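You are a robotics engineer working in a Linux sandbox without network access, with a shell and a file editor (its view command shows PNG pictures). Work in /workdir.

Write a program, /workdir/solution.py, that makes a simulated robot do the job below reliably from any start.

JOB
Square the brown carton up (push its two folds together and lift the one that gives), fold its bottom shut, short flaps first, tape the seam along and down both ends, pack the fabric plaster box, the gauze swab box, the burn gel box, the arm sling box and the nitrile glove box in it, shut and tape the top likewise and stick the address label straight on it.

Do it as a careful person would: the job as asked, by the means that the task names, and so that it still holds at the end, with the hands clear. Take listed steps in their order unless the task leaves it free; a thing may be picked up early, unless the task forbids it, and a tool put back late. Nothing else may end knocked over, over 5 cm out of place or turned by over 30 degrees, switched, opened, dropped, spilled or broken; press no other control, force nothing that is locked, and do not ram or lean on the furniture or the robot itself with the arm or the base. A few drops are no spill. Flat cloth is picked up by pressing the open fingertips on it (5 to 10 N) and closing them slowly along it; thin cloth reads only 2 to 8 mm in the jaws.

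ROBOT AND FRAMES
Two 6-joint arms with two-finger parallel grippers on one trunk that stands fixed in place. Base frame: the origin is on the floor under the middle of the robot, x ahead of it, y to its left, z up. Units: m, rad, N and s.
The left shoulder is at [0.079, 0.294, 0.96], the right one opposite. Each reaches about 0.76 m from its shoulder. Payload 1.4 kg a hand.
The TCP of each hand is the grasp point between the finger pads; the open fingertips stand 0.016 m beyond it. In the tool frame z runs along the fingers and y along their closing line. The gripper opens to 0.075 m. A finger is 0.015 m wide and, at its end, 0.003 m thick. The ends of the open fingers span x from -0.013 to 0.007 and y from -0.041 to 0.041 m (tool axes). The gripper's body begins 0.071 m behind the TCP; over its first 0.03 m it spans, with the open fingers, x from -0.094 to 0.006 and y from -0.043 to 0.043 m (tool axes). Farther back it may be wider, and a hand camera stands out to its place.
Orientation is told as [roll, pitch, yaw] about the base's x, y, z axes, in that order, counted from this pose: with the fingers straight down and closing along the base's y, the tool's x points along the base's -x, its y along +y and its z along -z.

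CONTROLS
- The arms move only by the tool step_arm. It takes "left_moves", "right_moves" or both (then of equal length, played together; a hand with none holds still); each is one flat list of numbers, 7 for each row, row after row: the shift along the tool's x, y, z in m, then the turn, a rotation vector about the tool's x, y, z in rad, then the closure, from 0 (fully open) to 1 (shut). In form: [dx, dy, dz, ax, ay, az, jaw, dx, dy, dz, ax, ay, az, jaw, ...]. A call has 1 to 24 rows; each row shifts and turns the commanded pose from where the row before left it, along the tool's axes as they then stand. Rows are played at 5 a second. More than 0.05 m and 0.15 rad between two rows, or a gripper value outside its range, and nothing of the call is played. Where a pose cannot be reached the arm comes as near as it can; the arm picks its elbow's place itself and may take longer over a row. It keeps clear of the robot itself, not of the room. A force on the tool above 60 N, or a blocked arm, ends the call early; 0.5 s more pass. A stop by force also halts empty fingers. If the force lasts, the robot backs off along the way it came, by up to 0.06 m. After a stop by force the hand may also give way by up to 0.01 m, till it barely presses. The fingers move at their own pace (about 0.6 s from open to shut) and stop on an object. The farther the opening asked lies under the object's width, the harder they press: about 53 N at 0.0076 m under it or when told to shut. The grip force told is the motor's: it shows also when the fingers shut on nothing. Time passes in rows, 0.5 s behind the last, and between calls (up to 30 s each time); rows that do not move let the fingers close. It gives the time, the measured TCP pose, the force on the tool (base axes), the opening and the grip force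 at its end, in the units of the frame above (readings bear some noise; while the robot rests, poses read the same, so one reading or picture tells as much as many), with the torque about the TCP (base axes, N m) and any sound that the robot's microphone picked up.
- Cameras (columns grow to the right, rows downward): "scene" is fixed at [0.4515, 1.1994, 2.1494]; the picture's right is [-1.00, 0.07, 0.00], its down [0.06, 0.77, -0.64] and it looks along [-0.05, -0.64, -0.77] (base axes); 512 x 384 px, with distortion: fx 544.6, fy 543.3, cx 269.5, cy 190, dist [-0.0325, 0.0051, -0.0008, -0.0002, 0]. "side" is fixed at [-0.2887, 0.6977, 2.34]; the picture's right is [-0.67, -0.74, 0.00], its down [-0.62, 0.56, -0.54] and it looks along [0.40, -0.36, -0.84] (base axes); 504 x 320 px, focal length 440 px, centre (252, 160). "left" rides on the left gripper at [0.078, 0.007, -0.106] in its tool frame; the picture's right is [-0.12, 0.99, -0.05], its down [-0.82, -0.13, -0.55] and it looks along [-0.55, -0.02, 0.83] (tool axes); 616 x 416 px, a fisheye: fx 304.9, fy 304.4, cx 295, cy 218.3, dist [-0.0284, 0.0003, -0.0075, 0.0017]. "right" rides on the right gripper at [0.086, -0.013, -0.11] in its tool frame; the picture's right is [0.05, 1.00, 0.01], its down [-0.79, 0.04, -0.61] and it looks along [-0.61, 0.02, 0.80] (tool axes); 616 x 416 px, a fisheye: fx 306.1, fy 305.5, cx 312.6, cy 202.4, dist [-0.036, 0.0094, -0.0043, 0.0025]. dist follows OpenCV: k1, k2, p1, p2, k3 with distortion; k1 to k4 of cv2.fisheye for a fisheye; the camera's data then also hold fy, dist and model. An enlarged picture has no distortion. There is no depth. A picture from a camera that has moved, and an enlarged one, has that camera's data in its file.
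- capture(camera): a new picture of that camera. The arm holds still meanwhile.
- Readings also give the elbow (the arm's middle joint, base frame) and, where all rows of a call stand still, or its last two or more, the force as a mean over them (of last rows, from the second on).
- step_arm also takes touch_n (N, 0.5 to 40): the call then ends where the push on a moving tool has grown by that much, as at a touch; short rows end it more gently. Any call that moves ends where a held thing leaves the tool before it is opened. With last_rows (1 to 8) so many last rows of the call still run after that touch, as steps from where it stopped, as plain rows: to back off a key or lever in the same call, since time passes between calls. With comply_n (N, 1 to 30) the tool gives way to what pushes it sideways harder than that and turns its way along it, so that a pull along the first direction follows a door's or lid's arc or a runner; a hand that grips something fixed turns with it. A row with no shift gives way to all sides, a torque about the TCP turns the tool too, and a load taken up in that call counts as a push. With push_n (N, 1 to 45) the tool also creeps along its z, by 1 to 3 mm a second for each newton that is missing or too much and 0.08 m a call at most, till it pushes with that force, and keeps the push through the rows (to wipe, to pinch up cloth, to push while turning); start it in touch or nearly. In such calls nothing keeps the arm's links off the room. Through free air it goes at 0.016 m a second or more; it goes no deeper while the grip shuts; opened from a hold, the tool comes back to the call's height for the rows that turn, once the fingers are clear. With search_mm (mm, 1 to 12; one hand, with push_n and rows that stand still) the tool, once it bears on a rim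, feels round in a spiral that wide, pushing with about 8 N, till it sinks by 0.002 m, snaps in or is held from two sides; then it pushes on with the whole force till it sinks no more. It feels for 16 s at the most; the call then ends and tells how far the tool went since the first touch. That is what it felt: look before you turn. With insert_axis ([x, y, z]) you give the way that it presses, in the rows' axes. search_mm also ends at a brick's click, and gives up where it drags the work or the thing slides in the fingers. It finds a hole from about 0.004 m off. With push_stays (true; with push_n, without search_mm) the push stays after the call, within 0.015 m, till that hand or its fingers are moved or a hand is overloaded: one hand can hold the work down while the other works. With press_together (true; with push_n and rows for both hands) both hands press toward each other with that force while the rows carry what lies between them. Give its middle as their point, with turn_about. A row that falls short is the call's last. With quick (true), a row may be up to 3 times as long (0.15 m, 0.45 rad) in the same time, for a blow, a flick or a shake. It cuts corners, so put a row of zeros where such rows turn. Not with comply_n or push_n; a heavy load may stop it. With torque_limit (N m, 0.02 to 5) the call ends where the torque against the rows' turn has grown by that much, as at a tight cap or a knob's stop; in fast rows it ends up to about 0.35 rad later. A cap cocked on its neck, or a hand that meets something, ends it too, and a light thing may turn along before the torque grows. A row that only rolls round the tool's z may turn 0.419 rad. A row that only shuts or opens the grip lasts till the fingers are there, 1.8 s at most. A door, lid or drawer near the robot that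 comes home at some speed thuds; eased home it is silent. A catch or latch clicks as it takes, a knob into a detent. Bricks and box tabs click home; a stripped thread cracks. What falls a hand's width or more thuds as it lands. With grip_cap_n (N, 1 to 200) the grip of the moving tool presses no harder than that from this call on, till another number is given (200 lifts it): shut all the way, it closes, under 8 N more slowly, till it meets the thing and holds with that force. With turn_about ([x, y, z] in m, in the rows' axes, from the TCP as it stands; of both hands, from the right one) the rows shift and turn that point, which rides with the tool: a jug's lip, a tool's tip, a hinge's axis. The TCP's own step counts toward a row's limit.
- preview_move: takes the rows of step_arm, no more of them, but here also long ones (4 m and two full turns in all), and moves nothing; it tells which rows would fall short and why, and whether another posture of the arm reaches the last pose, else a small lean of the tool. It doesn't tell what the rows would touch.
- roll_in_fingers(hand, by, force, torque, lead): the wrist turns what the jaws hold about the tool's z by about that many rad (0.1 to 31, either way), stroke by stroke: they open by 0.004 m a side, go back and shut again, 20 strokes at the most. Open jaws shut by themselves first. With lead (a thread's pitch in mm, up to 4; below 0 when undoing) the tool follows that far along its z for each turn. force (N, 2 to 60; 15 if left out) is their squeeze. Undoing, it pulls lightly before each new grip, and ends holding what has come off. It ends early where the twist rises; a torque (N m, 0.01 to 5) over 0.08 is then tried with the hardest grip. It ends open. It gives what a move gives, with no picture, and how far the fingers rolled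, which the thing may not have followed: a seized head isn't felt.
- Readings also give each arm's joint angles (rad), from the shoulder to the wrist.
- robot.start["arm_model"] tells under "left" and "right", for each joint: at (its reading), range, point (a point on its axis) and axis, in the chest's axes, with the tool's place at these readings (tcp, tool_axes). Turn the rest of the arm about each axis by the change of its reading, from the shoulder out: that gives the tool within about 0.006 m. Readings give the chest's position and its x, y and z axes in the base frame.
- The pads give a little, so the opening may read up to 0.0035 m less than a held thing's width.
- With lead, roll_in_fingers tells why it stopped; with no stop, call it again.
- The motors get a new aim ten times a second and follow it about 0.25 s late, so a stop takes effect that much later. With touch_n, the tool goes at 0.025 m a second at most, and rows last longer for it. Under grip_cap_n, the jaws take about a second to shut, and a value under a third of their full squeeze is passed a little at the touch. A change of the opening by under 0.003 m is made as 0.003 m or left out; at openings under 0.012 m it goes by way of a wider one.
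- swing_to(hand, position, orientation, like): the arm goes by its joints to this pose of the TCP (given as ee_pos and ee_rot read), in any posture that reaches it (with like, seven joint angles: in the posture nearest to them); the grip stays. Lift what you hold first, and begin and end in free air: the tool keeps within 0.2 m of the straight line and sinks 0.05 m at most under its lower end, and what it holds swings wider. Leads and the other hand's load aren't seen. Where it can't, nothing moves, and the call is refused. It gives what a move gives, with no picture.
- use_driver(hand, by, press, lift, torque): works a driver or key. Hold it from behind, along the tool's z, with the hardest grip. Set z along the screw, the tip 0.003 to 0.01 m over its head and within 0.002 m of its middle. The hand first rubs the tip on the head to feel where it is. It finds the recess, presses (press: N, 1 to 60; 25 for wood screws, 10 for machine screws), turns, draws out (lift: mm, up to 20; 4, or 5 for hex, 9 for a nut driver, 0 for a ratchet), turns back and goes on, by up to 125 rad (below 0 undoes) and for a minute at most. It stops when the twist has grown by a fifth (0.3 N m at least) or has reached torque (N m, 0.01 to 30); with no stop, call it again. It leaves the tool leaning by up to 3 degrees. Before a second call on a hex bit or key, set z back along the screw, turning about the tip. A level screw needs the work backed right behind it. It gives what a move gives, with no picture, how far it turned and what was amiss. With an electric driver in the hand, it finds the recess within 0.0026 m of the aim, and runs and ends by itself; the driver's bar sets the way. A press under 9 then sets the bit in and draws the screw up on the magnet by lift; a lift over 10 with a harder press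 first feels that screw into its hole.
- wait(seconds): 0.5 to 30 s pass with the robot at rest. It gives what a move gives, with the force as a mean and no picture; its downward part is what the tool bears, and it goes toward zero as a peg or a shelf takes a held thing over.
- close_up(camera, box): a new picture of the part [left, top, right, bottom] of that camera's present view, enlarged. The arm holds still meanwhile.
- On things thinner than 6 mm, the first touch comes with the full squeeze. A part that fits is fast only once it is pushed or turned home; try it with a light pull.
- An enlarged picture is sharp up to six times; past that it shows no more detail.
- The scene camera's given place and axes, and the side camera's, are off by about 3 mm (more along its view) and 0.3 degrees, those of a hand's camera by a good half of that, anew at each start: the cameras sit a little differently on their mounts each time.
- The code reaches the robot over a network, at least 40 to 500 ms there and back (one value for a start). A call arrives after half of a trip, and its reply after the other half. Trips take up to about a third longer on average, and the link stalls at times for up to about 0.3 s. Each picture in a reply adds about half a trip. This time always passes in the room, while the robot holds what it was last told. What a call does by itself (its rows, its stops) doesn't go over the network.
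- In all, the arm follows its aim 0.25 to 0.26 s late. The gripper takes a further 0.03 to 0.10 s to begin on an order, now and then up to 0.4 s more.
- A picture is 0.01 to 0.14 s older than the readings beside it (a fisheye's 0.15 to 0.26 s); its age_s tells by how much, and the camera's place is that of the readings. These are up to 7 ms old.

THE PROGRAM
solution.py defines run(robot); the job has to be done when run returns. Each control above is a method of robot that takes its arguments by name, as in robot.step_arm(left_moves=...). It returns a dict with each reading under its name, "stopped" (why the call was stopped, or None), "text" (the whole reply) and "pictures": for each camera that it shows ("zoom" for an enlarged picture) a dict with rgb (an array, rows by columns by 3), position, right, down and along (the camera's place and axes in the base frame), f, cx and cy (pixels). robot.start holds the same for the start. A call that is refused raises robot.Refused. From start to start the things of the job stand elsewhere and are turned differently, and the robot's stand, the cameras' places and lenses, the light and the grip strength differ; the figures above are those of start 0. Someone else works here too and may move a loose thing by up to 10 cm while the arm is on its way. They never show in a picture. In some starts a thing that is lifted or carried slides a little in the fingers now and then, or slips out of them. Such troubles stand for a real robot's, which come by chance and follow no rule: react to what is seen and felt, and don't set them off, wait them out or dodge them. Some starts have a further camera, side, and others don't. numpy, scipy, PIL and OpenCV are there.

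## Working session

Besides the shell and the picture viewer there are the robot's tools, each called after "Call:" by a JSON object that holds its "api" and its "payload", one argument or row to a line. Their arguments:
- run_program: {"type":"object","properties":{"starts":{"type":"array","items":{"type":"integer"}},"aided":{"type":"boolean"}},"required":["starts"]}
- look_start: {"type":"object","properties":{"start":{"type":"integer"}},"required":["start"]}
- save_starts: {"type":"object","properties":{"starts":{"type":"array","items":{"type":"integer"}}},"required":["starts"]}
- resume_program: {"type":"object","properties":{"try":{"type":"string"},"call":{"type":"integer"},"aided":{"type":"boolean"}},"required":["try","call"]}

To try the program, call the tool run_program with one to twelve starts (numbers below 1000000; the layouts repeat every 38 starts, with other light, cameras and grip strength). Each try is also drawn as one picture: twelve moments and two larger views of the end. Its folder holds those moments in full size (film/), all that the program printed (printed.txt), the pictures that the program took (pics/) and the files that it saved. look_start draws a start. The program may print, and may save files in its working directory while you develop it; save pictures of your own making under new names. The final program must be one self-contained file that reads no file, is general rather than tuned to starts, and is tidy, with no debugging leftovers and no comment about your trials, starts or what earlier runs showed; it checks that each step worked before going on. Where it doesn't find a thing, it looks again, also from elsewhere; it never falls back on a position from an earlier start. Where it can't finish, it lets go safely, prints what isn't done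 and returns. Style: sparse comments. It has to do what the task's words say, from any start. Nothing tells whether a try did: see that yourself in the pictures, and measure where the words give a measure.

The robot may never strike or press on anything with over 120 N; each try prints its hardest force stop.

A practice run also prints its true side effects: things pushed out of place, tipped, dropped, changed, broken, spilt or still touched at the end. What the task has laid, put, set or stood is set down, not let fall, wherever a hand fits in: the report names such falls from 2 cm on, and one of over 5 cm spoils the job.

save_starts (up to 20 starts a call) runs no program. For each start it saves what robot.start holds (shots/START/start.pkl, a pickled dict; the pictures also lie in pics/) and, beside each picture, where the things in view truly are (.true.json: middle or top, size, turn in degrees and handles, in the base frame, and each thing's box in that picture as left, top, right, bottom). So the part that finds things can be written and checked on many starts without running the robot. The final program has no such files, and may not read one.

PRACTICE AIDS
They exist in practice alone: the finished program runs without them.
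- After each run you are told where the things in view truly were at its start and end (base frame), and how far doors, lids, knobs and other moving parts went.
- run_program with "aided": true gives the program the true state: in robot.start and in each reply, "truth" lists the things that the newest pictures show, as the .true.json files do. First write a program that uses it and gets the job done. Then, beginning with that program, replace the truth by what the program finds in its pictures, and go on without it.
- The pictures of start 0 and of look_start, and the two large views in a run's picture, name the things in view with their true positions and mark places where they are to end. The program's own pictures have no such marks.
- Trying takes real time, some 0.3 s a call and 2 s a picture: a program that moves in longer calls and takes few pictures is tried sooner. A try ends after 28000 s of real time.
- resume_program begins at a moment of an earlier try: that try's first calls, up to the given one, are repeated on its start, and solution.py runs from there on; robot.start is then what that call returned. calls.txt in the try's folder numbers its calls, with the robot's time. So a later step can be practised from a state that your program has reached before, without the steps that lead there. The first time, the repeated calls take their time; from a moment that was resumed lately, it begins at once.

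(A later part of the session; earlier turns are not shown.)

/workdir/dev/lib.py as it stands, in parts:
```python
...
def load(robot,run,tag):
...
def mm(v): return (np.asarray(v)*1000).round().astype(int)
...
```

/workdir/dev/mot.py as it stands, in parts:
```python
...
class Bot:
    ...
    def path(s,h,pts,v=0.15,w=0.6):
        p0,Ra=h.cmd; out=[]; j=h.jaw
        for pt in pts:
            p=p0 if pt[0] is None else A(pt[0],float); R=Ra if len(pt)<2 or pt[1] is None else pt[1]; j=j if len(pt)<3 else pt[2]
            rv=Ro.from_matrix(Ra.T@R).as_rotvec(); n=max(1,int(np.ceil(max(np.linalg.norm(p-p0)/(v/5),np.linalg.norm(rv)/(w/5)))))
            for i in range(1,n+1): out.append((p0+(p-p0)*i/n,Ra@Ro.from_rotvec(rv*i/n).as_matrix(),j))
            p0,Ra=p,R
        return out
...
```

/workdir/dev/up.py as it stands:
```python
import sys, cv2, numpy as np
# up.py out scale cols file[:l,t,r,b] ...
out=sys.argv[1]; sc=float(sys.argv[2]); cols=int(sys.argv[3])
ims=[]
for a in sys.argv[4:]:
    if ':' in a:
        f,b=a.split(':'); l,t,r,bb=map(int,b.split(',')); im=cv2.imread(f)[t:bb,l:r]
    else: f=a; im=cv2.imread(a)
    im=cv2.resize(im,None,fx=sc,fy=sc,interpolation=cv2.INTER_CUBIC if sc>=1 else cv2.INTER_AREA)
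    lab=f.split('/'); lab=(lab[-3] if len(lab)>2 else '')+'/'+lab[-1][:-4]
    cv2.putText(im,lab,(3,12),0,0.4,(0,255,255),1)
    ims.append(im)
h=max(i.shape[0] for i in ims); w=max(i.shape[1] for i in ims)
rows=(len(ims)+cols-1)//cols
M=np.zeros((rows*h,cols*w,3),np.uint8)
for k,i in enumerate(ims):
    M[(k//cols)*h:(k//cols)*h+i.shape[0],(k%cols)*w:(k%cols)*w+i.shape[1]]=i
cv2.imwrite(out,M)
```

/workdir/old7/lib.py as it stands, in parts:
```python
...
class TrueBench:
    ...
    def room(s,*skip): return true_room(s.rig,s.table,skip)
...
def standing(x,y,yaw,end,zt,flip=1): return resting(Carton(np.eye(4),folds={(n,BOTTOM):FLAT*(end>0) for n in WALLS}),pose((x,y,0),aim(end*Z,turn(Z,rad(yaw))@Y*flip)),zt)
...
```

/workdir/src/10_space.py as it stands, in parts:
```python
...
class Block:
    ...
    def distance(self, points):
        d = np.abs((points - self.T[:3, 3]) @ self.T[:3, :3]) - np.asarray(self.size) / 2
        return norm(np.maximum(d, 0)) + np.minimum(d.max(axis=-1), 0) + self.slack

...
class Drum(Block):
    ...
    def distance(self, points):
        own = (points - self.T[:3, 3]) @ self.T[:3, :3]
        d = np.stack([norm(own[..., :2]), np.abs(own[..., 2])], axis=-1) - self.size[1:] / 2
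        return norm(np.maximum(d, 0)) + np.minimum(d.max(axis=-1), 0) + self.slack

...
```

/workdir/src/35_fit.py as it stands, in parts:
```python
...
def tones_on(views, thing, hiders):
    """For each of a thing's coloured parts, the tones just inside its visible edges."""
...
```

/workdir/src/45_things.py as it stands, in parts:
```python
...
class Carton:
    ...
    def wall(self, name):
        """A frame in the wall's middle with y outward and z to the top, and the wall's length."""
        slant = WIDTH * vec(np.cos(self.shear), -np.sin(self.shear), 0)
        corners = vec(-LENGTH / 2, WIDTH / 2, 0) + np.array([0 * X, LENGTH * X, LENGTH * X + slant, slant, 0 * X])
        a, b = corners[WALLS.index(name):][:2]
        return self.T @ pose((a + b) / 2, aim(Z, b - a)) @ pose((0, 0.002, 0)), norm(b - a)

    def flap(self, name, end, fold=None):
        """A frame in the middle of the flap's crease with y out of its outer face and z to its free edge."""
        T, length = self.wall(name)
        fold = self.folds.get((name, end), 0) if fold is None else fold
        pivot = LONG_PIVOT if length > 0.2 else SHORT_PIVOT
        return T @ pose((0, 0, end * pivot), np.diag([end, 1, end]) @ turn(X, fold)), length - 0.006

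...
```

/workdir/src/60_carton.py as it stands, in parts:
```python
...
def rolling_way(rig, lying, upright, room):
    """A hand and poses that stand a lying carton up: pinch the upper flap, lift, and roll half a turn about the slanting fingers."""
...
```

```bash
cd /workdir && dev/who 112_start80 529 531 150; dev/who 112_start80 555 557 150; dev/who 112_start80 579 584 150; dev/who 112_start78 500 503 150; sed -n '1p' runs/112_start80/log.txt; sed -n '/^== 14/,$p' runs/112_start80/log.txt | cut -c1-190; ls runs/112_start80/*.png; python3 dev/up.py view/a.png 1 3 runs/112_start80/s_*_scene.png
```

```text
529 reach:182 r[299 -107 902] g60.4 F[-1.4 -5.3 1.7] e[-2 0 0]
530 stand_up:186 r[301 -105 918] g33.7 F[-1.2 -4.5 1.1] e[-1 0 1]
531 pinch_card:198 r[302 -105 919] g34.0 F[-1.1 -4.3 0.9] e[-2 0 0]
555 reach:182 r[304 -110 903] g60.1 F[0.1 -0.9 0.4] e[-1 0 0]
556 stand_up:186 r[306 -110 916] g33.7 F[-0.9 -3.1 0.2] e[0 2 2]
557 pinch_card:198 r[307 -110 916] g33.7 F[-0.8 -2.9 0.3] e[-1 2 1]
579 reach:182 r[305 -112 901] g59.7 F[-0. -1.3 1.6] e[1 0 0]
580 stand_up:186 r[307 -109 920] g13.9 F[0.6 0.4 0.8] e[2 -1 2]
581 pinch_card:198 r[313 -106 935] g3.3 F[0.7 0.5 2.8] e[-4 -4 -14]
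583 stand_up:188 r[291 -110 907] g3.0 F[-0.7 0.5 0.1] e[8 4 4]
584 set_down:63 r[291 -111 903] g3.0 F[-0.8 0.4 0.1] e[8 5 4]
500 reach:181 r[354 -180 884] g59.6 F[-0.5 -0.6 -0.8] e[-1 1 1]
501 stand_up:186 r[358 -178 896] g13.7 F[1.2 1.8 -1.1] e[-3 0 1]
502 pinch_card:198 r[360 -178 905] g3.0 F[0.8 1.3 0.1] e[-5 -1 -8]
layout 36,-5,50 38,-13,55 36,-5,40 41,-16,40 34,-50,-120
== 14 pack the boxes call 767 t=1293 real 1723 cpu 242
769 SEE carton pack_one:47 sisc 52/23 d 0,0,0/0 sh=87 bb=88 fb=89 lb=91 rb=91 ERR -5,-1,1/0 sh88 
776 SEE arm sli confirm:177<take:42 scsi 71/58 d -3,2,0/1 ERR [-5  2 -1]/0 tilt0
788 SEE arm sli see_held:193<lay:71 scsiri 78/86 d 0,-2,-4/0 ERR [-3 -1  1]/0 tilt2
== 15 fold the top's short flaps call 799 t=1348 real 1775 cpu 246
815 MISS carton confirm:177<clasp:110 siscle 49/6 d 0,-1,-1/0 sh=87 bb=88 fb=89 lb=91 rb=91 ERR -5,-2,1/0 sh88 
822 MISS carton seek:167<find:173 siscle 50/5 d -1,0,-1/0 sh=87 bb=88 fb=89 lb=91 rb=91 ERR -5,-2,1/0 sh88 
822 TROUBLE the left arm finds no free way travel:155<peek:141<seek:159<find:173<confirm:177<clasp:110<slide:211<stand:225<persist:28
832 MISS carton review:201 sisc 46/23 d 0,-1,-1/0 sh=87 bb=88 fb=88 lb=91 rb=92 ERR -5,-2,1/0 sh88 
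838 MISS carton seek:167<find:173 sisc 46/23 d 0,-1,-1/0 sh=87 bb=88 fb=89 lb=91 rb=92 ERR -5,-2,1/0 sh88 
848 MISS carton seek:167<find:173 sisc 48/20 d 0,0,-1/0 sh=87 bb=88 fb=85 lb=91 rb=91 ERR -5,-2,1/0 sh88 
859 MISS carton seek:167<find:173 sisc 47/21 d 0,0,-1/0 sh=87 bb=88 fb=85 lb=91 rb=91 ERR -5,-2,1/0 sh88 
869 MISS carton seek:167<find:173 sisc 50/17 d 0,0,-1/1 sh=87 bb=88 fb=85 lb=91 rb=91 ERR -5,-2,1/0 sh88 
869 TROUBLE the carton is not to be found seek:170<find:173<review:201<persist:27
878 MISS carton review:201 sisc 47/23 d 0,0,-1/0 sh=87 bb=88 fb=89 lb=91 rb=92 ERR -5,-2,1/0 sh88 
884 SEE carton seek:167<find:173 sisc 46/25 d 0,0,-1/0 sh=87 bb=88 fb=86 lb=91 rb=91 ERR -5,-2,1/0 sh88 
886 GAUGE review:203 ft=0(1?) rt=0(0) bt=-1(-1) lt=0(-1?)
907 MISS carton confirm:177<clasp:110 siscle 51/6 d 1,-1,-1/0 sh=87 bb=88 fb=86 lb=91 rb=91 ERR -4,-3,0/0 sh88 
914 MISS carton seek:167<find:173 siscle 52/6 d 0,0,-1/0 sh=87 bb=88 fb=86 lb=91 rb=91 ERR -4,-3,0/0 sh88 
914 TROUBLE the left arm finds no free way travel:155<peek:141<seek:159<find:173<confirm:177<clasp:110<slide:211<stand:225<persist:28
FAILED the left arm finds no free way travel:155<peek:141<seek:159<find:173<confirm:177<clasp:110<slide:211<stand:225<persist:28 
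runs/112_start80/film.png
runs/112_start80/s_532_scene.png
runs/112_start80/s_558_scene.png
runs/112_start80/s_823_scene.png
runs/112_start80/s_870_scene.png
runs/112_start80/s_915_scene.png
```

```bash
cd /workdir && python3 dev/up.py view/b.png 1 1 runs/112_start80/fit/815.jpg runs/112_start80/fit/832.jpg; sed -n '/^== 7/,/^== 8/p;/^== 17/,$p' runs/112_start82/log.txt | cut -c1-170
```

```text
== 7 tape the bottom call 266 t=475 real 788 cpu 93
271 SEE tape gu confirm:177<take:42 sisc 51/87 d -6,4,0/0 ERR [-5  0  1]/0 tilt0
283 MISS tape gu see_held:193<lay_strip:171 sc 36/17 d 1,-2,3/0 ERR [-3 -3 -3]/7 tilt91
292 SEE carton confirm:177<hold_long_flaps:148 scsi 53/50 d 0,0,0/0 sh=87 bb=49 fb=40 lb=85 rb=87 ERR -3,0,1/0 sh87 
302 SEE carton hold_long_flaps:151<lay_strip:172 scsi 53/72 d 0,-1,0/0 sh=87 bb=90 fb=90 lb=90 rb=89 ERR -3,-1,1/0 sh87 
312 roll 0 True 8 calls off [ 3 -2  0]
341 roll 1 False 27 calls off [ 3 -2 -3]
364 roll 1 True 19 calls off [ 3 -2  0]
380 roll 2 True 7 calls off [ 2 -1  0]
383 SOUND snap
392 SEE tape gu see_held:193<lay:71 si 53/95 d 0,0,0/-1 ERR [-4 -1  0]/-1 tilt0
403 SEE carton tape_seam:197 scsi 47/50 d 0,0,0/0 sh=87 bb=89 fb=90 lb=90 rb=89 ERR -3,-1,1/0 sh87 
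405 GAUGE tape_seam:198 bb=79(90) fb=90(90?)
405 TROUBLE the tape did not take all along the seam tape_seam:201<persist:28
414 SEE carton review:201 scsi 45/60 d 0,0,0/0 sh=87 bb=78 fb=86 lb=89 rb=87
416 GAUGE review:203 fb=86(90?) rb=87(90?) bb=78(90?) lb=89(90?)
425 SEE tape gu confirm:177<take:42 sisc 50/87 d 0,0,0/1 ERR [-5  0  1]/0 tilt0
440 MISS tape gu see_held:193<lay_strip:171 sc 37/21 d 0,-2,1/1 ERR [-3 -2 -3]/13 tilt90
449 SEE carton confirm:177<hold_long_flaps:148 scsi 45/63 d 0,0,0/0 sh=87 bb=78 fb=86 lb=89 rb=87 ERR -3,0,1/0 sh87 bb=90
459 SEE carton hold_long_flaps:151<lay_strip:172 scsi 46/59 d 0,-1,0/0 sh=87 bb=89 fb=89 lb=90 rb=89 ERR -3,-1,1/0 sh87 
470 roll 0 True 8 calls off [ 3 -2  0]
481 roll 1 True 10 calls off [ 3 -2 -2]
504 roll 1 True 19 calls off [ 3 -2  2]
522 roll 2 True 7 calls off [ 2 -1  2]
527 SOUND snap
536 SEE tape gu see_held:193<lay:71 si 54/96 d 0,0,0/-1 ERR [-4 -1  0]/0 tilt0
547 SEE carton tape_seam:197 scsi 47/50 d 0,-1,0/0 sh=87 bb=89 fb=89 lb=89 rb=89 ERR -3,-1,1/0 sh87 
549 GAUGE tape_seam:198 bb=79(90) fb=89(90?)
== 8 make room call 549 t=931 real 1404 cpu 112
== 17 tape the top call 923 t=1617 real 2135 cpu 195
930 SEE tape gu confirm:177<take:42 sisc 51/87 d -3,1,0/1 ERR [-6  0  1]/0 tilt0
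944 MISS tape gu see_held:193<lay_strip:171 sc 43/9 d 0,0,1/1 ERR [-4 -1 -3]/2 tilt90
951 MISS carton confirm:177<hold_long_flaps:148 scle 29/46 d 4,4,0/2 sh=87 bb=78 fb=89 lb=89 rb=89 bt=60 ft=32 lt=90 rt=89 ERR -4,-1,13/0 sh88 bt=47
957 MISS carton seek:167<find:173 scle 29/47 d 4,5,-1/2 sh=87 bb=78 fb=89 lb=89 rb=89 bt=60 ft=32 lt=90 rt=89 ERR -5,-1,13/0 sh88 bt=47
967 MISS carton seek:167<find:173 scle 37/29 d 2,4,-1/1 sh=89 bb=77 fb=89 lb=89 rb=89 bt=59 ft=33 lt=91 rt=90 ERR -4,1,11/0 sh88 bt=47
977 MISS carton seek:167<find:173 scle 34/41 d 4,6,-1/1 sh=87 bb=78 fb=90 lb=89 rb=89 bt=58 ft=32 lt=90 rt=90 ERR -4,2,12/0 sh88 bt=47
987 MISS carton seek:167<find:173 scle 36/24 d 0,3,-1/-1 sh=88 bb=77 fb=89 lb=89 rb=89 bt=58 ft=34 lt=90 rt=90 ERR -4,8,12/0 sh88 bt=47
987 TROUBLE the carton is not to be found seek:170<find:173<confirm:177<hold_long_flaps:148<lay_strip:172<tape_seam:195<persist:28
996 SEE tape gu see_held:193<lay:71 sc 69/59 d 1,0,0/-1 ERR [-4  0  0]/-1 tilt0
1009 MISS carton review:201 scsi 34/41 d 0,1,-1/0 sh=87 bb=78 fb=90 lb=89 rb=89 bt=60 ft=31 lt=90 rt=89
1015 SEE carton seek:167<find:173 scsi 35/45 d 1,0,-1/0 sh=87 bb=78 fb=90 lb=89 rb=89 bt=61 ft=29 lt=91 rt=91
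1017 GAUGE review:203 ft=29(30?) rt=85(88?) bt=61(47?) lt=91(87?)
1027 SEE tape gu confirm:177<take:42 scri 61/89 d 4,-1,0/1 ERR [-2  0  1]/0 tilt0
1043 MISS tape gu see_held:193<lay_strip:171 sc 41/7 d 0,-1,1/1 ERR [-3 -3 -3]/8 tilt90
1051 MISS carton confirm:177<hold_long_flaps:148 scle 30/40 d 3,4,-1/1 sh=87 bb=78 fb=90 lb=89 rb=89 bt=60 ft=31 lt=90 rt=84 ERR -5,0,11/0 sh88 bt=47
1057 MISS carton seek:167<find:173 scle 32/40 d 4,5,-1/1 sh=87 bb=78 fb=90 lb=89 rb=89 bt=58 ft=32 lt=90 rt=84 ERR -5,0,11/0 sh88 bt=47
1067 MISS carton seek:167<find:173 scle 41/24 d 3,5,-2/2 sh=88 bb=77 fb=90 lb=89 rb=89 bt=59 ft=31 lt=89 rt=85 ERR -4,4,8/0 sh88 bt=47
1077 SEE carton seek:167<find:173 scle 37/40 d 4,2,-1/1 sh=87 bb=77 fb=90 lb=89 rb=89 bt=58 ft=32 lt=91 rt=85 ERR -5,0,10/0 sh88 bb=90 bt=47
1087 MISS carton hold_long_flaps:151<lay_strip:172 scle 31/57 d 8,3,0/-1 sh=88 bb=78 fb=90 lb=89 rb=89 bt=89 ft=90 lt=89 rt=90 ERR -4,-4,12/0 sh88 ft=24
1112 roll 0 False 22 calls off [ 4 -4  0]
1112 TROUBLE the tape does not take lay_strip:176<tape_seam:195<persist:28
1121 TEXT travel:149<hover:176<lay:70 stopped in row 23 (right hand): the held thing left the tool; the commanded pose is now the measured one
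1121 stopped stopped in row 23 (right hand): the held thing left the tool; the commanded pose is now the measured one travel:149<hover:176<lay:70
1129 MISS carton review:201 scsi 15/23 d 27,-7,0/1 sh=84 bb=78 fb=92 lb=89 rb=89 bt=85 ft=88 lt=91 rt=89
1135 MISS carton seek:167<find:173 scsi 27/55 d -3,2,-1/-2 sh=91 bb=68 fb=90 lb=89 rb=89 bt=89 ft=87 lt=90 rt=90
1160 TROUBLE the carton is not to be found seek:170<find:173<review:201<persist:27
FAILED the carton is not to be found seek:170<find:173<review:201<persist:27 
```

View /workdir/view/a.png

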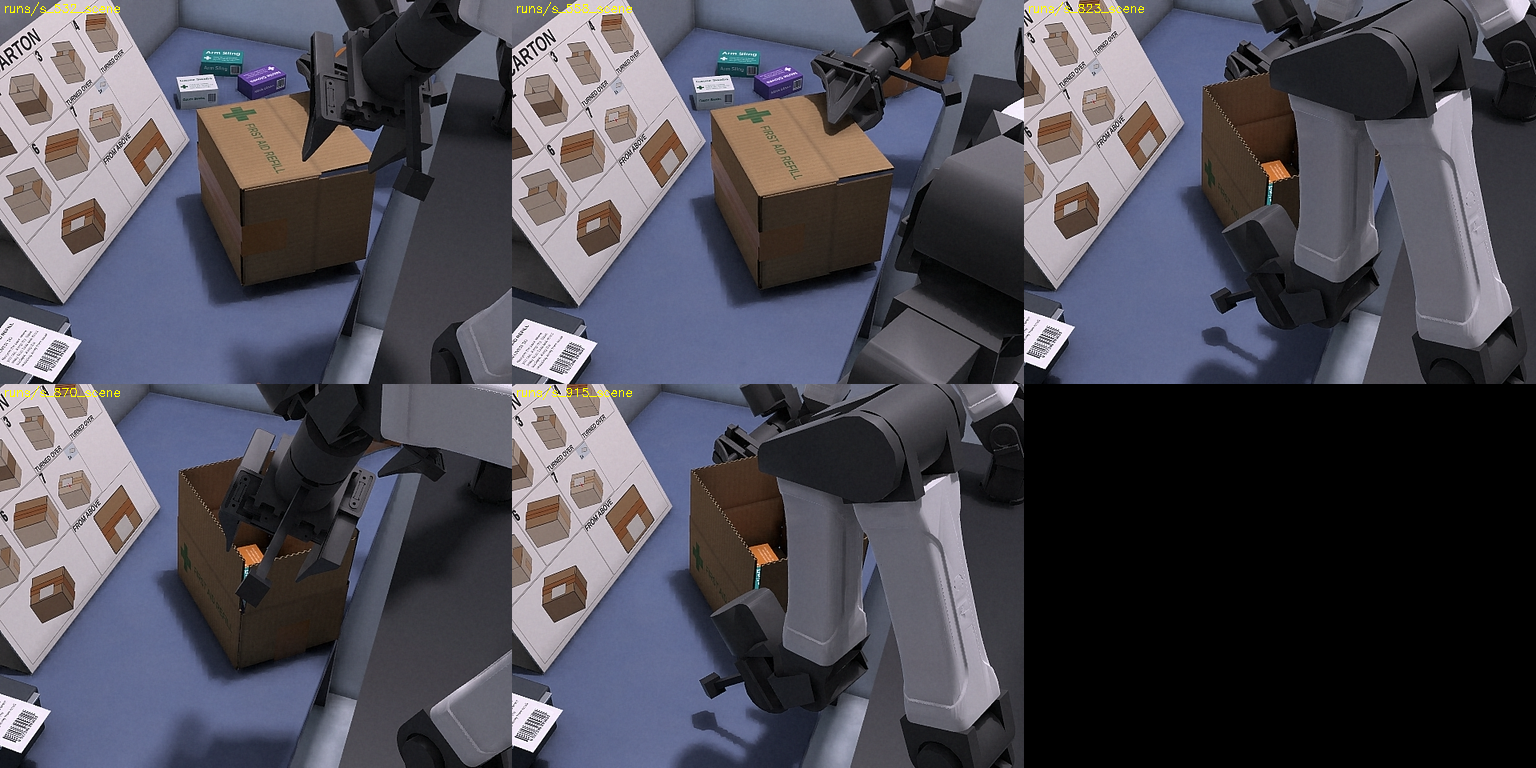

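```bash
cd /workdir && grep -a "^ *5\(30\|31\|80\)\b" runs/112_start80/calls.txt | cut -c1-900; grep -n "who" dev/lib.py | cut -c1-400; grep -h "pinch_card.*r\[" runs/1*/who.txt runs/09*/who.txt | awk '{print $6}' | sort | uniq -c
```

```text
530 913.8 s step_arm
531 916.0 s step_arm
580 991.1 s step_arm
40:        if name!='step_arm': s.who()
58:        finally: s.robot and s.who(*ways)
59:    def who(s,*hs):
60:        with open('who.txt','a') as f: print(*s.line,*['%s%s g%.1f F%s e%s'%(h.name[0],mm(h.T[:3,3]),h.gap*1000,h.felt(h.goal.point).round(1),mm(h.miss)) for h in hs],file=f)
      1 -104
      1 -105
      1 -106
      1 -110
      1 -134
      1 -156
      2 -178
      1 -188
      1 909]
      1 919]
      2 920]
      1 921]
      2 923]
      2 924]
      1 925]
      2 927]
      1 928]
      1 929]
      1 930]
      2 933]
      1 954]
```

```bash
cd /workdir && cat > dev/t1.py <<'E'
from lib import *
for n in (769,815,832):
    views,guesses,spread,others,f=pickle.load(open('/workdir/runs/112_start80/fit/%d.pkl'%n,'rb'))
    print(n,[np.round(s,2) for s in f.colour.seen])
    for v in views:
        t=np.vstack(tones_on([v],f,others+TRUNK))
        print(' ',v.name,len(t),np.round(np.percentile(t,(20,50,80),axis=0).T,2).tolist(),'dist',np.round(np.percentile(f.colour.distance(t),(20,50,80)),1),'cast',np.round(v.cast,2))
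E
dev/py t1.py
```

```text
769 [array([ 0.21, -0.27]), array([ 0.22, -0.38]), array([ 0.22, -0.33]), array([ 0.21, -0.39])]
  side 219 [[3.73, 3.89, 4.15], [0.25, 0.27, 0.3], [-0.19, -0.16, -0.14]] dist [2.2 2.4 2.7] cast [ 0.   -0.05 -0.06]
  scene 221 [[3.66, 3.85, 4.11], [0.17, 0.19, 0.22], [-0.31, -0.28, -0.26]] dist [0.1 0.1 0.5] cast [ 0.   -0.    0.09]
815 [array([ 0.21, -0.27]), array([ 0.22, -0.38]), array([ 0.22, -0.33]), array([ 0.21, -0.39])]
  side 211 [[3.8, 4.01, 4.16], [0.27, 0.29, 0.35], [-0.21, -0.18, -0.15]] dist [2.2 2.5 3.1] cast [ 0.   -0.05 -0.06]
  scene 55 [[4.08, 4.17, 4.22], [0.19, 0.21, 0.23], [-0.31, -0.3, -0.29]] dist [0.1 0.1 0.2] cast [ 0.   -0.    0.09]
  left 129 [[3.74, 3.87, 4.14], [0.1, 0.16, 0.18], [-0.25, -0.22, -0.18]] dist [0.1 0.3 1.5] cast [0.   0.04 0.04]
832 [array([ 0.21, -0.27]), array([ 0.22, -0.38]), array([ 0.22, -0.33]), array([ 0.21, -0.39])]
  side 255 [[3.81, 3.97, 4.13], [0.25, 0.28, 0.34], [-0.2, -0.17, -0.13]] dist [2.2 2.5 3.2] cast [ 0.   -0.05 -0.06]
  scene 251 [[3.83, 3.93, 4.11], [0.16, 0.2, 0.29], [-0.33, -0.29, -0.25]] dist [0.1 0.2 0.9] cast [ 0.   -0.    0.09]
```

```bash
cd /workdir && cat > dev/t1.py <<'E'
from lib import *
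import glob
for run in ('112_start80','112_start82','112_start78'):
  print(run)
  out={'side':[],'scene':[]}
  for n in sorted(int(os.path.basename(p)[:-4]) for p in glob.glob('/workdir/runs/%s/fit/*.pkl'%run)):
    views,guesses,spread,others,f=pickle.load(open('/workdir/runs/%s/fit/%d.pkl'%(run,n),'rb'))
    if f.name!='carton': continue
    for v in views:
        if v.name in out:
            t=np.vstack(tones_on([v],f,others+TRUNK))
            if len(t)>20: out[v.name].append('%d:%d,%d'%(n,*(100*np.median(t,axis=0)[1:])))
  for k,v in out.items(): print(' ',k,*v[::2])
E
dev/py t1.py; sed -n 25,58p dev/lib.py | cut -c1-260
```

```text
112_start80
  side 180:30,-20 209:28,-17 238:28,-17 274:28,-16 312:29,-17 353:28,-17 446:29,-18 463:29,-18 480:29,-18 503:29,-17 520:29,-18 543:29,-18 567:29,-18 594:28,-17 623:28,-17 692:28,-16 708:28,-17 815:29,-18 832:27,-16 848:27,-16 869:27,-16 884:27,-16 914:29,-17
  scene 180:22,-32 209:21,-29 238:19,-29 274:20,-29 312:20,-28 353:19,-28 446:22,-31 463:20,-29 480:20,-29 503:21,-27 520:20,-27 543:21,-28 567:21,-28 594:21,-29 623:20,-28 692:19,-28 708:19,-28 815:21,-30 832:19,-28 848:18,-27 869:18,-27 884:19,-28 914:21,-30
112_start82
  side 147:24,-25 170:22,-23 213:23,-24 264:23,-23 302:21,-23 414:23,-24 459:22,-24 560:24,-26 576:25,-27 597:23,-23 649:21,-22 714:23,-23 851:23,-24 892:23,-24 910:25,-25 1009:24,-25 1129:-16,7
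  scene 123:22,-29 153:16,-26 178:19,-27 213:19,-28 254:18,-27 292:17,-27 403:19,-28 449:19,-28 547:19,-28 571:19,-28 595:19,-27 623:18,-27 708:18,-26 767:17,-26 851:19,-28 870:18,-27 904:16,-26 921:16,-26 957:16,-26 977:17,-26 1009:16,-26 1051:16,-26 1067:16,-26 1087:19,-27 1135:20,-26
112_start78
  side 180:19,-36 212:17,-35 271:14,-28 291:15,-28 325:15,-32 471:16,-33 490:16,-33 516:14,-30 542:13,-29 579:13,-29 663:12,-28 808:15,-30 829:15,-31 950:16,-31 1033:14,-29 1123:13,-29
  scene 206:19,-28 233:17,-24 277:19,-26 325:18,-26 362:17,-25 460:19,-27 476:21,-30 498:21,-30 518:19,-26 579:19,-26 719:18,-23 815:19,-27 880:19,-27 905:18,-25 938:19,-26 981:12,-20 1027:19,-26 1069:16,-25 1117:18,-25 1134:20,-28 1180:16,-24
        for k in r:
            if 'heard' in k and r[k]!='rip': say(s.n,'SOUND',r[k])
    def look(s,name,points=None): return super().look(name,points) if s.robot else s.camera(name)
    def call(s,name,**k):
        if s.robot is None:
            s.n+=1
            for h in s.hands:
                if name=='swing_to' and k['hand']==h.name: h.order=pose(k['position']+h.shift,Rotation.from_euler('xyz',k['orientation']).as_matrix()@DOWN)
                if h.name+'_moves' in k: h.gap=max((1-k[h.name+'_moves'][-1])*OPEN_WIDTH,h.thing.size[1] if isinstance(h.thing,(Box,Gun)) else 0)
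            s.heard='rip snap'; return {'stopped':None,'text':''}
        try: r=super().call(name,**k)
        except s.robot.Refused as e: say(s.n,'refused',name,e); raise
        s.n+=1; s.take(r)
        s.line=[s.n,name,callers(),r.get('heard') or '']+[l for l in r.get('text','').split('\n') if name=='step_arm' and not l.startswith(('left_','right_','t:','chest','heard','truth')) and 'joints allow' not in l and not l.startswith('stops so')]
        if s.line[4:]: say(s.n,'TEXT',callers(),*[l.replace('out of reach, approached as far as the arm can','OOR')[:170] for l in s.line[4:]])
        if name!='step_arm': s.who()
        if 't' in r: s.last={a:b for a,b in r.items() if a not in('pictures','truth')}
        if r['stopped']: say(s.n,'stopped',r['stopped'],callers())
        if TR and name=='step_arm' and s.n>=TR['after']:
            n=s.n; txt=TR['fn']() if TR['fn'] else ''
            for cam in TR['cams']:
                c=s.camera(cam); p=TR['p']() if callable(TR['p']) else TR['p']
                v=s.look(cam,A(p)+TR['r']*A([[1,.7,0],[-1,-.7,0],[1,-.7,0],[-1,.7,0]])@c.T[:3,:3].T) if cam in s.fixed else s.look(cam)
                im=cv2.resize((255*(v.rgb[...,::-1]/255.)**.7).astype(np.uint8),(TR['w'],TR['w']*3//4),interpolation=cv2.INTER_AREA); cv2.putText(im,str(n),(2,12),0,.45,(0,255,255),1); TR['ims'].append(im)
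            if txt: print(n,txt)
            globals()['MOST_ROWS']=TR['rows']
            if len(TR['ims'])>=TR['most']: untrace(); raise Failed('trace done')
        return r
    def move(s,ways,*a_,**k):
        for h,w in ways.items():
            q,m=h.joints(A([a.T if isinstance(a,Aim) else a for a in w]))
            if m.min()<-0.005: NOTES.append('limit %s %s J%d %.2f'%(h.name[0],callers(),np.minimum(q-LOW,HIGH-q)[m.argmin()].argmin()+1,m.min()))
        try: super().move(ways,*a_,**k); s.ideal()
        finally: s.robot and s.who(*ways)
```

```bash
cd /workdir && cat src/10_space.py | sed -n 55,110p; cat > dev/t1.py <<'E'
from lib import *
for run,ns in (('112_start80',(520,543,567)),('112_start78',(471,490)),('112_start82',(571,))):
  b,w,lay=load(None,run,'9')
  for n in ns:
    f=pickle.load(open('/workdir/runs/%s/fit/%d.pkl'%(run,n),'rb'))[-1]
    up=standing(f,lay.folding[TOP],TOP)
    h,(before,*way)=rolling_way(b,f,up,w.room(Carton))
    name=max(WALLS,key=lambda wall:f.wall(wall)[0][2,1])
    F=inv(before)@f.flap(name,TOP)[0]
    print(run,n,h.name,'flap x in tool',F[:3,0].round(2),'z',F[:3,2].round(2),'edge mid',mm(at(F,FLAP*Z)))
E
dev/py t1.py
```

```text
    def distance(self, points):
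        parts = np.array_split(points.reshape(-1, 3), points.size // 3000 + 1)
        return np.hstack([(cdist(part, self.balls[:, :3]) - self.balls[:, 3]).min(axis=1) for part in parts]).reshape(points.shape[:-1])

    def hides(self, eye, points):
        rays, balls = points.reshape(-1, 3) - eye, self.balls[:, :3] - eye
        along = np.float32(unit(rays)) @ np.float32(balls).T
        grazing = np.sqrt(np.maximum(norm(balls) ** 2 - (self.balls[:, 3] + 0.005) ** 2, 0.03 ** 2))
        met = (along > np.float32(grazing)) & (along < np.float32(norm(rays))[:, None])
        return met.any(axis=1).reshape(points.shape[:-1])


def string(start, end, radius, count):
    return np.linspace(vec(*start, radius), vec(*end, radius), count)


def placed(T, balls):
    centres = balls[:, :3] @ T[..., :3, :3].mT + T[..., None, :3, 3]
    return np.concatenate([centres, np.broadcast_to(balls[:, 3:], centres.shape[:-1] + (1,))], axis=-1)


# z, thickness and the x of the back edge
SECTIONS = ((0.0145, 0.003, -0.008), (0.009, 0.004, -0.014), (0.003, 0.005, -0.019), (-0.004, 0.007, -0.025),
            (-0.012, 0.011, -0.032), (-0.022, 0.015, -0.039), (-0.033, 0.019, -0.05), (-0.046, 0.023, -0.072),
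            (-0.06, 0.026, -0.098))
FINGER = np.vstack([string((back + t / 2, t / 2, z), (0.007 - t / 2, t / 2, z), t / 2, 4) for z, t, back in SECTIONS])
PALM = np.vstack([string((-0.088, y, -0.083), (-0.005, y, -0.083), 0.015, 5) for y in (-0.033, 0, 0.033)]
                 + [string((-0.044, 0, -0.11), (-0.044, 0, -0.18), 0.036, 3),
                    string((0.005, 0, -0.128), (0.065, 0, -0.122), 0.011, 8), [(0.087, 0, -0.118, 0.026)]])
LIMBS = (string((0, 0, 0.09), (0, 0, UPPER), 0.05, 4),
         np.vstack([string((-0.057, -0.028, 0.018), (-0.057, 0.028, 0.018), 0.058, 2),
                    np.linspace((-0.06, 0, 0.09, 0.041), (-0.06, 0, 0.246, 0.051), 5)]),
         np.vstack([string((-0.04, 0, WRIST), (-0.075, 0, WRIST), 0.036, 2), [(-0.055, 0, 0.03, 0.036)]]))
OWN_ARM = Cluster(string((0, 0, 0), (0, 0, UPPER), 0.05, 7))


def tool_balls(gap):
    finger = FINGER + (0, gap / 2, 0, 0)
    return np.vstack([finger, finger * (1, -1, 1, 1), PALM])


def clearance(balls, obstacles, enough=0.05):
    """Least distance between each set of balls and the obstacles."""
    least = np.full(len(balls), enough)
    leaders = np.arange(balls.shape[1]) // 6 * 6
    reach = np.maximum.reduceat(norm(balls[..., :3] - balls[:, leaders, :3]) + balls[..., 3], leaders[::6], axis=1)
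    for obstacle in obstacles:
        near = obstacle.distance(balls[:, ::6, :3]) - reach < least[:, None]
        if near.any():
            sets, which = np.nonzero(near[:, leaders // 6])
            np.minimum.at(least, sets, obstacle.distance(balls[sets, which, :3]) - balls[sets, which, 3])
    return least


def eased(blocks, slack):
    return [replace(block, slack=slack) for block in blocks]
112_start80 520 right flap x in tool [-0.9  -0.   -0.43] z [ 0.41 -0.35 -0.84] edge mid [ 11 -10 -24]
112_start80 543 right flap x in tool [-0.9  -0.   -0.43] z [ 0.41 -0.31 -0.86] edge mid [ 12  -9 -24]
112_start80 567 right flap x in tool [-0.96  0.   -0.3 ] z [ 0.27 -0.42 -0.87] edge mid [  7 -12 -24]
112_start78 471 right flap x in tool [-0.9   0.   -0.43] z [ 0.42 -0.25 -0.87] edge mid [ 12  -7 -24]
112_start78 490 right flap x in tool [-0.9   0.   -0.43] z [ 0.42 -0.24 -0.87] edge mid [ 12  -7 -24]
112_start82 571 right flap x in tool [-0.9  -0.   -0.43] z [ 0.42 -0.27 -0.87] edge mid [ 12  -8 -24]
```

```bash
cd /workdir && sed -n '1,12p' runs/112_start85/log.txt | cut -c1-330; dev/who 112_start85 93 99 150; sed -n '/^== 7/,$p' runs/112_start94/log.txt | cut -c1-200;  dev/who 112_start94 303 322 150; cat src/85_layout.py
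```

```text
layout 35,-17,20 35,-17,50 36,-5,30 38,-13,30 49,-47,60
== 0 make room call 66 t=62 real 375 cpu 80
== 1 lay the tape gun ready call 66 t=62 real 375 cpu 80
70 SEE tape gu confirm:177<take:42 siri 64/88 d 0,1,0/0 ERR [-6 -1 -1]/0 tilt0
79 SEE tape gu see_held:193<lay:71 si 65/93 d 3,3,1/-1(-1,-2) ERR [-5 -3 -3]/0 tilt1
== 2 square the carton call 89 t=127 real 426 cpu 81
97 SEE carton confirm:177<shove:88 scsiri 48/79 d 0,0,0/0 sh=1  ERR -8,-2,-2/0 sh2 
98 TEXT shove:89<shift_flat:109<square_up:119 right hand OOR: row 1 (row 1: the arm would meet the robot's body; short by 0.007 m and 0.017 rad)
98 TROUBLE a pose was out of reach play:217<shove:89<shift_flat:109<square_up:119<persist:28
108 SEE carton review:201 scsi 51/98 d 0,0,0/0 sh=2 
116 TEXT reach:182<shove:87<shift_flat:109 right hand OOR: row 1 (row 1: the arm would meet the robot's body; short by 0.004 m and 0.017 rad)
117 TEXT reach:182<shove:87<shift_flat:109 right hand OOR: row 1 (row 1: the arm would meet the robot's body; short by 0.005 m and 0.017 rad)
93 reach:182 r[207 -55 787] g0.0 F[-0.1 -0.1 -1.3] e[1 2 2]
94 reach:182 r[208 -54 789] g0.0 F[-0.2 -0.1 0.2] e[1 0 0]
98 shove:89 right hand OOR: row 1 (row 1: the arm would meet the robot's body; short by 0.007 m and 0.017 rad) r[208 -53 788] g0.0 F[-0.2 0. 5.7] e[0 
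== 7 tape the bottom call 297 t=561 real 891 cpu 100
303 SEE tape gu confirm:177<take:42 sisc 59/66 d 1,0,0/0 ERR [-6  2 -1]/0 tilt0
310 TEXT take:52<relay:116<put_aside:140 stopped in row 4 (right hand): the held thing left the tool; the commanded pose is now the measured one
310 stopped stopped in row 4 (right hand): the held thing left the tool; the commanded pose is now the measured one take:52<relay:116<put_aside:140
310 TROUBLE a move was stopped: stopped in row 4 (right hand): the held thing left the tool; the commanded pose is now the measured one play:214<take:52<relay:116<put_aside:140<fetch:151<lay_strip:168
320 SEE carton review:201 sisc 51/53 d 0,-2,-1/1 sh=87 bb=52 fb=34 lb=83 rb=86 ERR -6,-1,0/1 sh87 
322 GAUGE review:203 fb=34(35) rb=86(88) bb=52(52) lb=83(88)
328 SEE tape gu seek:167<passes:89 sisc 59/79 d -1,1,0/0 
338 SEE tape gu confirm:177<take:42 sisc 59/68 d 0,0,0/0 ERR [-6  3  0]/0 tilt0
347 MISS tape gu see_held:193<lay:71  0/0 d 0,0,0/0 
357 TROUBLE there is no room to move the tape gun relay:116<put_aside:140<fetch:151<lay_strip:168<tape_seam:195<persist:28
365 SEE carton review:201 sisc 50/57 d 0,1,0/-1 sh=87 bb=52 fb=34 lb=81 rb=86 ERR -6,0,0/0 sh87 lb=88
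367 GAUGE review:203 fb=34(35) rb=86(88) bb=52(52) lb=81(88)
371 TROUBLE there is no room to move the tape gun relay:116<put_aside:140<fetch:151<lay_strip:168<tape_seam:195<persist:28
FAILED there is no room to move the tape gun relay:116<put_aside:140<fetch:151<lay_strip:168<tape_seam:195<persist:28 
304 travel:149 r[582 -337 827] g60.5 F[-0.1 -0.1 0.6] e[1 2 -2]
305 reach:181 r[602 -330 771] g60.5 F[-0.1 -0. 0.3] e[1 0 -1]
306 take:44 r[602 -329 770] g25.4 F[-0.3 0. 0.4] e[1 0 -1]
307 take:45 r[602 -330 770] g21.8 F[-0.2 -0.1 0.3] e[1 0 -1]
308 take:49 r[599 -330 779] g21.8 F[-0.1 -0. -0.7] e[4 0 5]
309 withdraw:187 r[602 -333 802] g21.8 F[0.4 -0.1 -1.3] e[4 1 7]
310 take:52 stopped in row 4 (right hand): the held thing left the tool; the commanded pose is now the measured one r[617 -332 835] g0.0 F[0.6 0.5 5.1
312 passes:89 l[210 336 1022] g24.6 F[0.9 0.7 -1. ] e[0 -2 -1] r[635 -330 853] g0.0 F[0.7 0.4 3.3] e[-19 -1 -18]
313 withdraw:187 l[204 334 1029] g24.6 F[0.4 0.6 -0.2] e[0 -1 3]
314 withdraw:187 r[611 -331 841] g0.0 F[0.3 0.2 -0.9] e[1 -2 4]
315 travel:149 l[212 334 1014] g24.6 F[2.5 1.5 -3.1] e[0 -1 6]
316 swing_to travel:147 
318 travel:149 r[157 -433 1021] g0.0 F[0. 0.3 0.5] e[0 -1 -1]


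# ---------------------------------------------------------------- sharing out the table

def crowded(grounds, zone, things):
    """For each level frame, how many of the things lie in a zone that is built over it."""
    return sum(clearance(placed(inv(grounds) @ thing.T, thing.balls()), [zone]) < 0.004 for thing in things)


class Layout:
    """Where the carton is to stand for each piece of work, and where the gun lies meanwhile."""

    def __init__(self, rig, bench):
        self.rig, self.bench, self.home = rig, bench, None
        self.fixed = bench.room(Carton, GUN, *BOXES)
        self.folding, self.taping = {}, {}
        bench.zones = {Carton.name: []}
        for end in (BOTTOM, TOP):
            mouth = Mouth(standing(Carton(pose()).folded(BOTTOM, **dict.fromkeys(WALLS, FLAT * (end == TOP))), pose(), end))
            self.taping[end] = self.place_taping(Mouth(mouth.folded(FLAT, FLAT, FLAT)))
            self.folding[end] = self.place_folding(mouth, self.taping[end])
        self.keep_squaring_free(self.place_squaring(self.fixed))
        self.place_gun([box for box in bench.boxes if grasp_costs(rig, box, box.T, bench.room(box)).min() < 100])

    def place(self, balls, liking, check, reach):
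        zone = Block(pose(), 2 * vec(HALF_WIDTH + 0.025, HALF + reach, 0.06))
        middle = self.bench.carton.folds_at().mean(axis=0)
        ground = choose_ground(self.bench, balls, self.fixed, lambda grounds: liking(grounds) + 8 * np.abs(grounds[:, 1, 3] - middle[1])
                               + crowded(grounds, zone, self.bench.boxes), check, "work on the carton")
        self.bench.zones[Carton.name].append(replace(zone, T=ground))
        return ground

    def place_taping(self, mouth, most=3.5):
        left, right = self.rig.hands
        stations = gun_stations(mouth)

        def liking(grounds):
            T = grounds[:, None] @ stations @ GUN.holds()[0][FOR_TAPING, None, None]
            taping = (unease(right, T, [], None).max(axis=2) + unease(right, T[:, :, 5], TRUNK, 0.02, 0.03)).min(axis=0)
            holding = unease(left, grounds @ touching(mouth.place(0.03, 0.01, 0.05), flap_holding_axes(mouth)), [], None)
            on_gun = crowded(grounds, Block(pose(), 2 * vec(HALF_WIDTH, HALF, 0.1)), [self.bench.gun]) * (mouth.end == TOP)
            yaw_lacks = rad(55) + 2 * (grounds[:, 1, 3] + 0.05) - np.arcsin(grounds[:, 1, 0])
            return taping + 2 * holding + 3 * on_gun + 8 * np.maximum(yaw_lacks, 0) + 100 * (yaw_lacks > 0.45)

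        def check(ground):
            check_taping(self.rig, Mouth(mouth.moved_to(ground)), self.fixed, most)
            return ground

        balls = np.vstack([carton_balls(mouth.carton), *placed(stations[[0, 5]], GUN.balls())])
        try:
            return self.place(balls, liking, check, 0.08 if mouth.end == TOP else 0.025)
        except NoRoom:
            return self.place_taping(feasible(mouth, 10 * most, "tape the carton"), 2 * most)

    def place_folding(self, mouth, taping, leeway=0.01):
        errors = np.array([nudged(pose(), error) for error in ((0, 0, 0, 0), (0.012, 0.012, 0, -0.1), (0.012, -0.012, 0, 0.1))])

        def liking(grounds):
            holding = unease(self.rig.right, grounds[:, None] @ errors @ over_short_flaps(mouth, 0.02), [], None)
            return holding[:, 0] + np.minimum(holding[:, 1:], 4).sum(axis=1) + 15 * effort(grounds, taping)

        def check(ground):
            check_flaps(self.rig, Mouth(mouth.moved_to(nudged(ground, leeway * vec(-1, -1, 0, 5)))), self.fixed)
            hold = check_flaps(self.rig, Mouth(mouth.moved_to(ground)), self.fixed)
            drag = between(ground, taping, (0.5, 1)) @ inv(ground) @ hold
            return feasible(ground, unease(self.rig.left, drag, self.fixed + TRUNK, CARD).max(), "draw the carton along")

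        try:
            return self.place(carton_balls(mouth.carton), liking, check, 0.035)
        except NoRoom:
            return self.place_folding(feasible(mouth, 100 * (not leeway), "fold the flaps"), taping, 0)

    def place_squaring(self, room):
        """The flat carton, shifted as little as will let it be squared and stood up."""
        flat = self.bench.carton
        for along, away in sorted(product((0, 0.03, 0.06, 0.09, -0.04, -0.08), (0, 0.03, 0.05, 0.08, -0.04)), key=lambda by: norm(vec(*by) - 0.01)):
            carton = replace(flat, T=flat.T @ pose((along, 0, away)))
            stages = opening_stages(replace(carton, T=carton.T @ pose((-0.004, 0, -0.006))))
            lying = replace(stages[-1], shear=FLAT)
            if (all(fold_way(hand, stages, room)[2] < 100 for hand in self.rig.hands)
                    and passes(rolling_way, self.rig, lying, standing(lying, self.folding[BOTTOM], BOTTOM), room)):
                return carton
        return flat

    def keep_squaring_free(self, flat):
        stages = opening_stages(flat)
        zones = eased(self.bench.carton.blocks() + flat.blocks(), -0.01)
        for hand in self.rig.hands:
            plans = [fold_way(hand, stages, room) for room in (self.bench.room(Carton, GUN), self.fixed)]
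            way, gap, _ = plans[0] if plans[0][-1] < plans[1][-1] + 1.5 else plans[1]
            zones.append(low_part(Cluster(np.vstack(placed(np.array(way), tool_balls(gap)))), self.bench))
        self.bench.zones["squaring"] = zones

    def place_gun(self, loose):
        rig, bench, gun = self.rig, self.bench, self.bench.gun
        first = grasp_costs(rig, gun, gun.T, bench.room(GUN, Carton))
        then = np.full(first.shape, 25.0)
        then[1, FOR_TAPING] = 1, 0
        place, _, cost = find_place(rig, bench, gun, first, then, bench.room(GUN, *loose) + bench.kept_free(gun), loose)
        self.rest = feasible(place, cost, "turn the tape gun round")
        bench.zones[GUN.name] = eased(replace(gun, T=place).blocks(), -0.012) + [Block(place @ pose((-0.05, -0.017, 0)), vec(0.08, 0.11, 0.05))]

    def make_room(self):
        """Move the boxes that are in the way, as far as they can be moved now."""
        rig, bench = self.rig, self.bench
        mouth = Mouth(standing(Carton(pose()).folded(BOTTOM, **dict.fromkeys(WALLS, FLAT)), self.folding[TOP], TOP))
        for _, name in product(range(3), [box.name for box in bench.boxes]):
            box = bench.things[name]
            if clearance(placed(box.T[None], box.balls()), bench.kept_free(box))[0] < 0.004:
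                then = np.min([packing_costs(rig, box, mouth, slot, [])[1].min(axis=0) for slot in QUARTERS], axis=0)
                passes(put_aside, rig, bench, box, np.minimum(then, then.min() + 5))

    def square_up(self):
        rig, bench = self.rig, self.bench
        if bench.carton.shear < rad(10):
            flat = self.place_squaring(self.fixed + bench.gun.blocks())
            self.keep_squaring_free(flat)
            self.make_room()
            shift_flat(rig, bench, flat.T[:3, 3])
        square(rig, bench)
        del bench.zones["squaring"]

    def ready_gun(self):
        """Lay the gun out of the way, turned so that it can be taken for taping."""
        rig, bench = self.rig, self.bench
        self.make_room()
        if clearance(placed(self.rest[None], GUN.balls()), bench.others(GUN))[0] < 0.005:
            self.place_gun([])
        costs = grasp_costs(rig, GUN, self.rest, bench.room(GUN))
        hand = rig.hands[fetch(rig, bench, GUN, feasible(costs, costs.min(), "lay down the tape gun"))[0]]
        if self.home is None:
            self.home = hand.thing.T
        lay(rig, bench, hand, self.rest)

    def return_gun(self):
        rig, bench = self.rig, self.bench
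        offs = np.array(list(product((0, -0.014, 0.014), (0, -0.014, 0.014), (0,), (0, -0.2, 0.2))))
        places = np.array([nudged(self.home, off) for off in offs])
        bench.zones = {}
        for _ in range(3):
            costs = grasp_costs(rig, GUN, places, bench.room(GUN)) + norm(offs * (100, 100, 0, 7))[:, None, None]
            costs[clearance(placed(places, GUN.balls()), bench.others(GUN)) < 0.008] = 1e4
            if costs.min() < 100:
                return bring(rig, bench, GUN, places, costs)
            bench.find(bench.carton)
            start = swivel(rig, bench).ground()
            home = eased(replace(GUN, T=self.home).blocks(), -0.01) + [Block(self.home @ pose(-0.1 * X), vec(0.2, 0.13, 0.2))]
            slide(rig, bench, lambda grounds: 25 * effort(grounds, start), home)
        raise Failed("the tape gun's place is not free")
```

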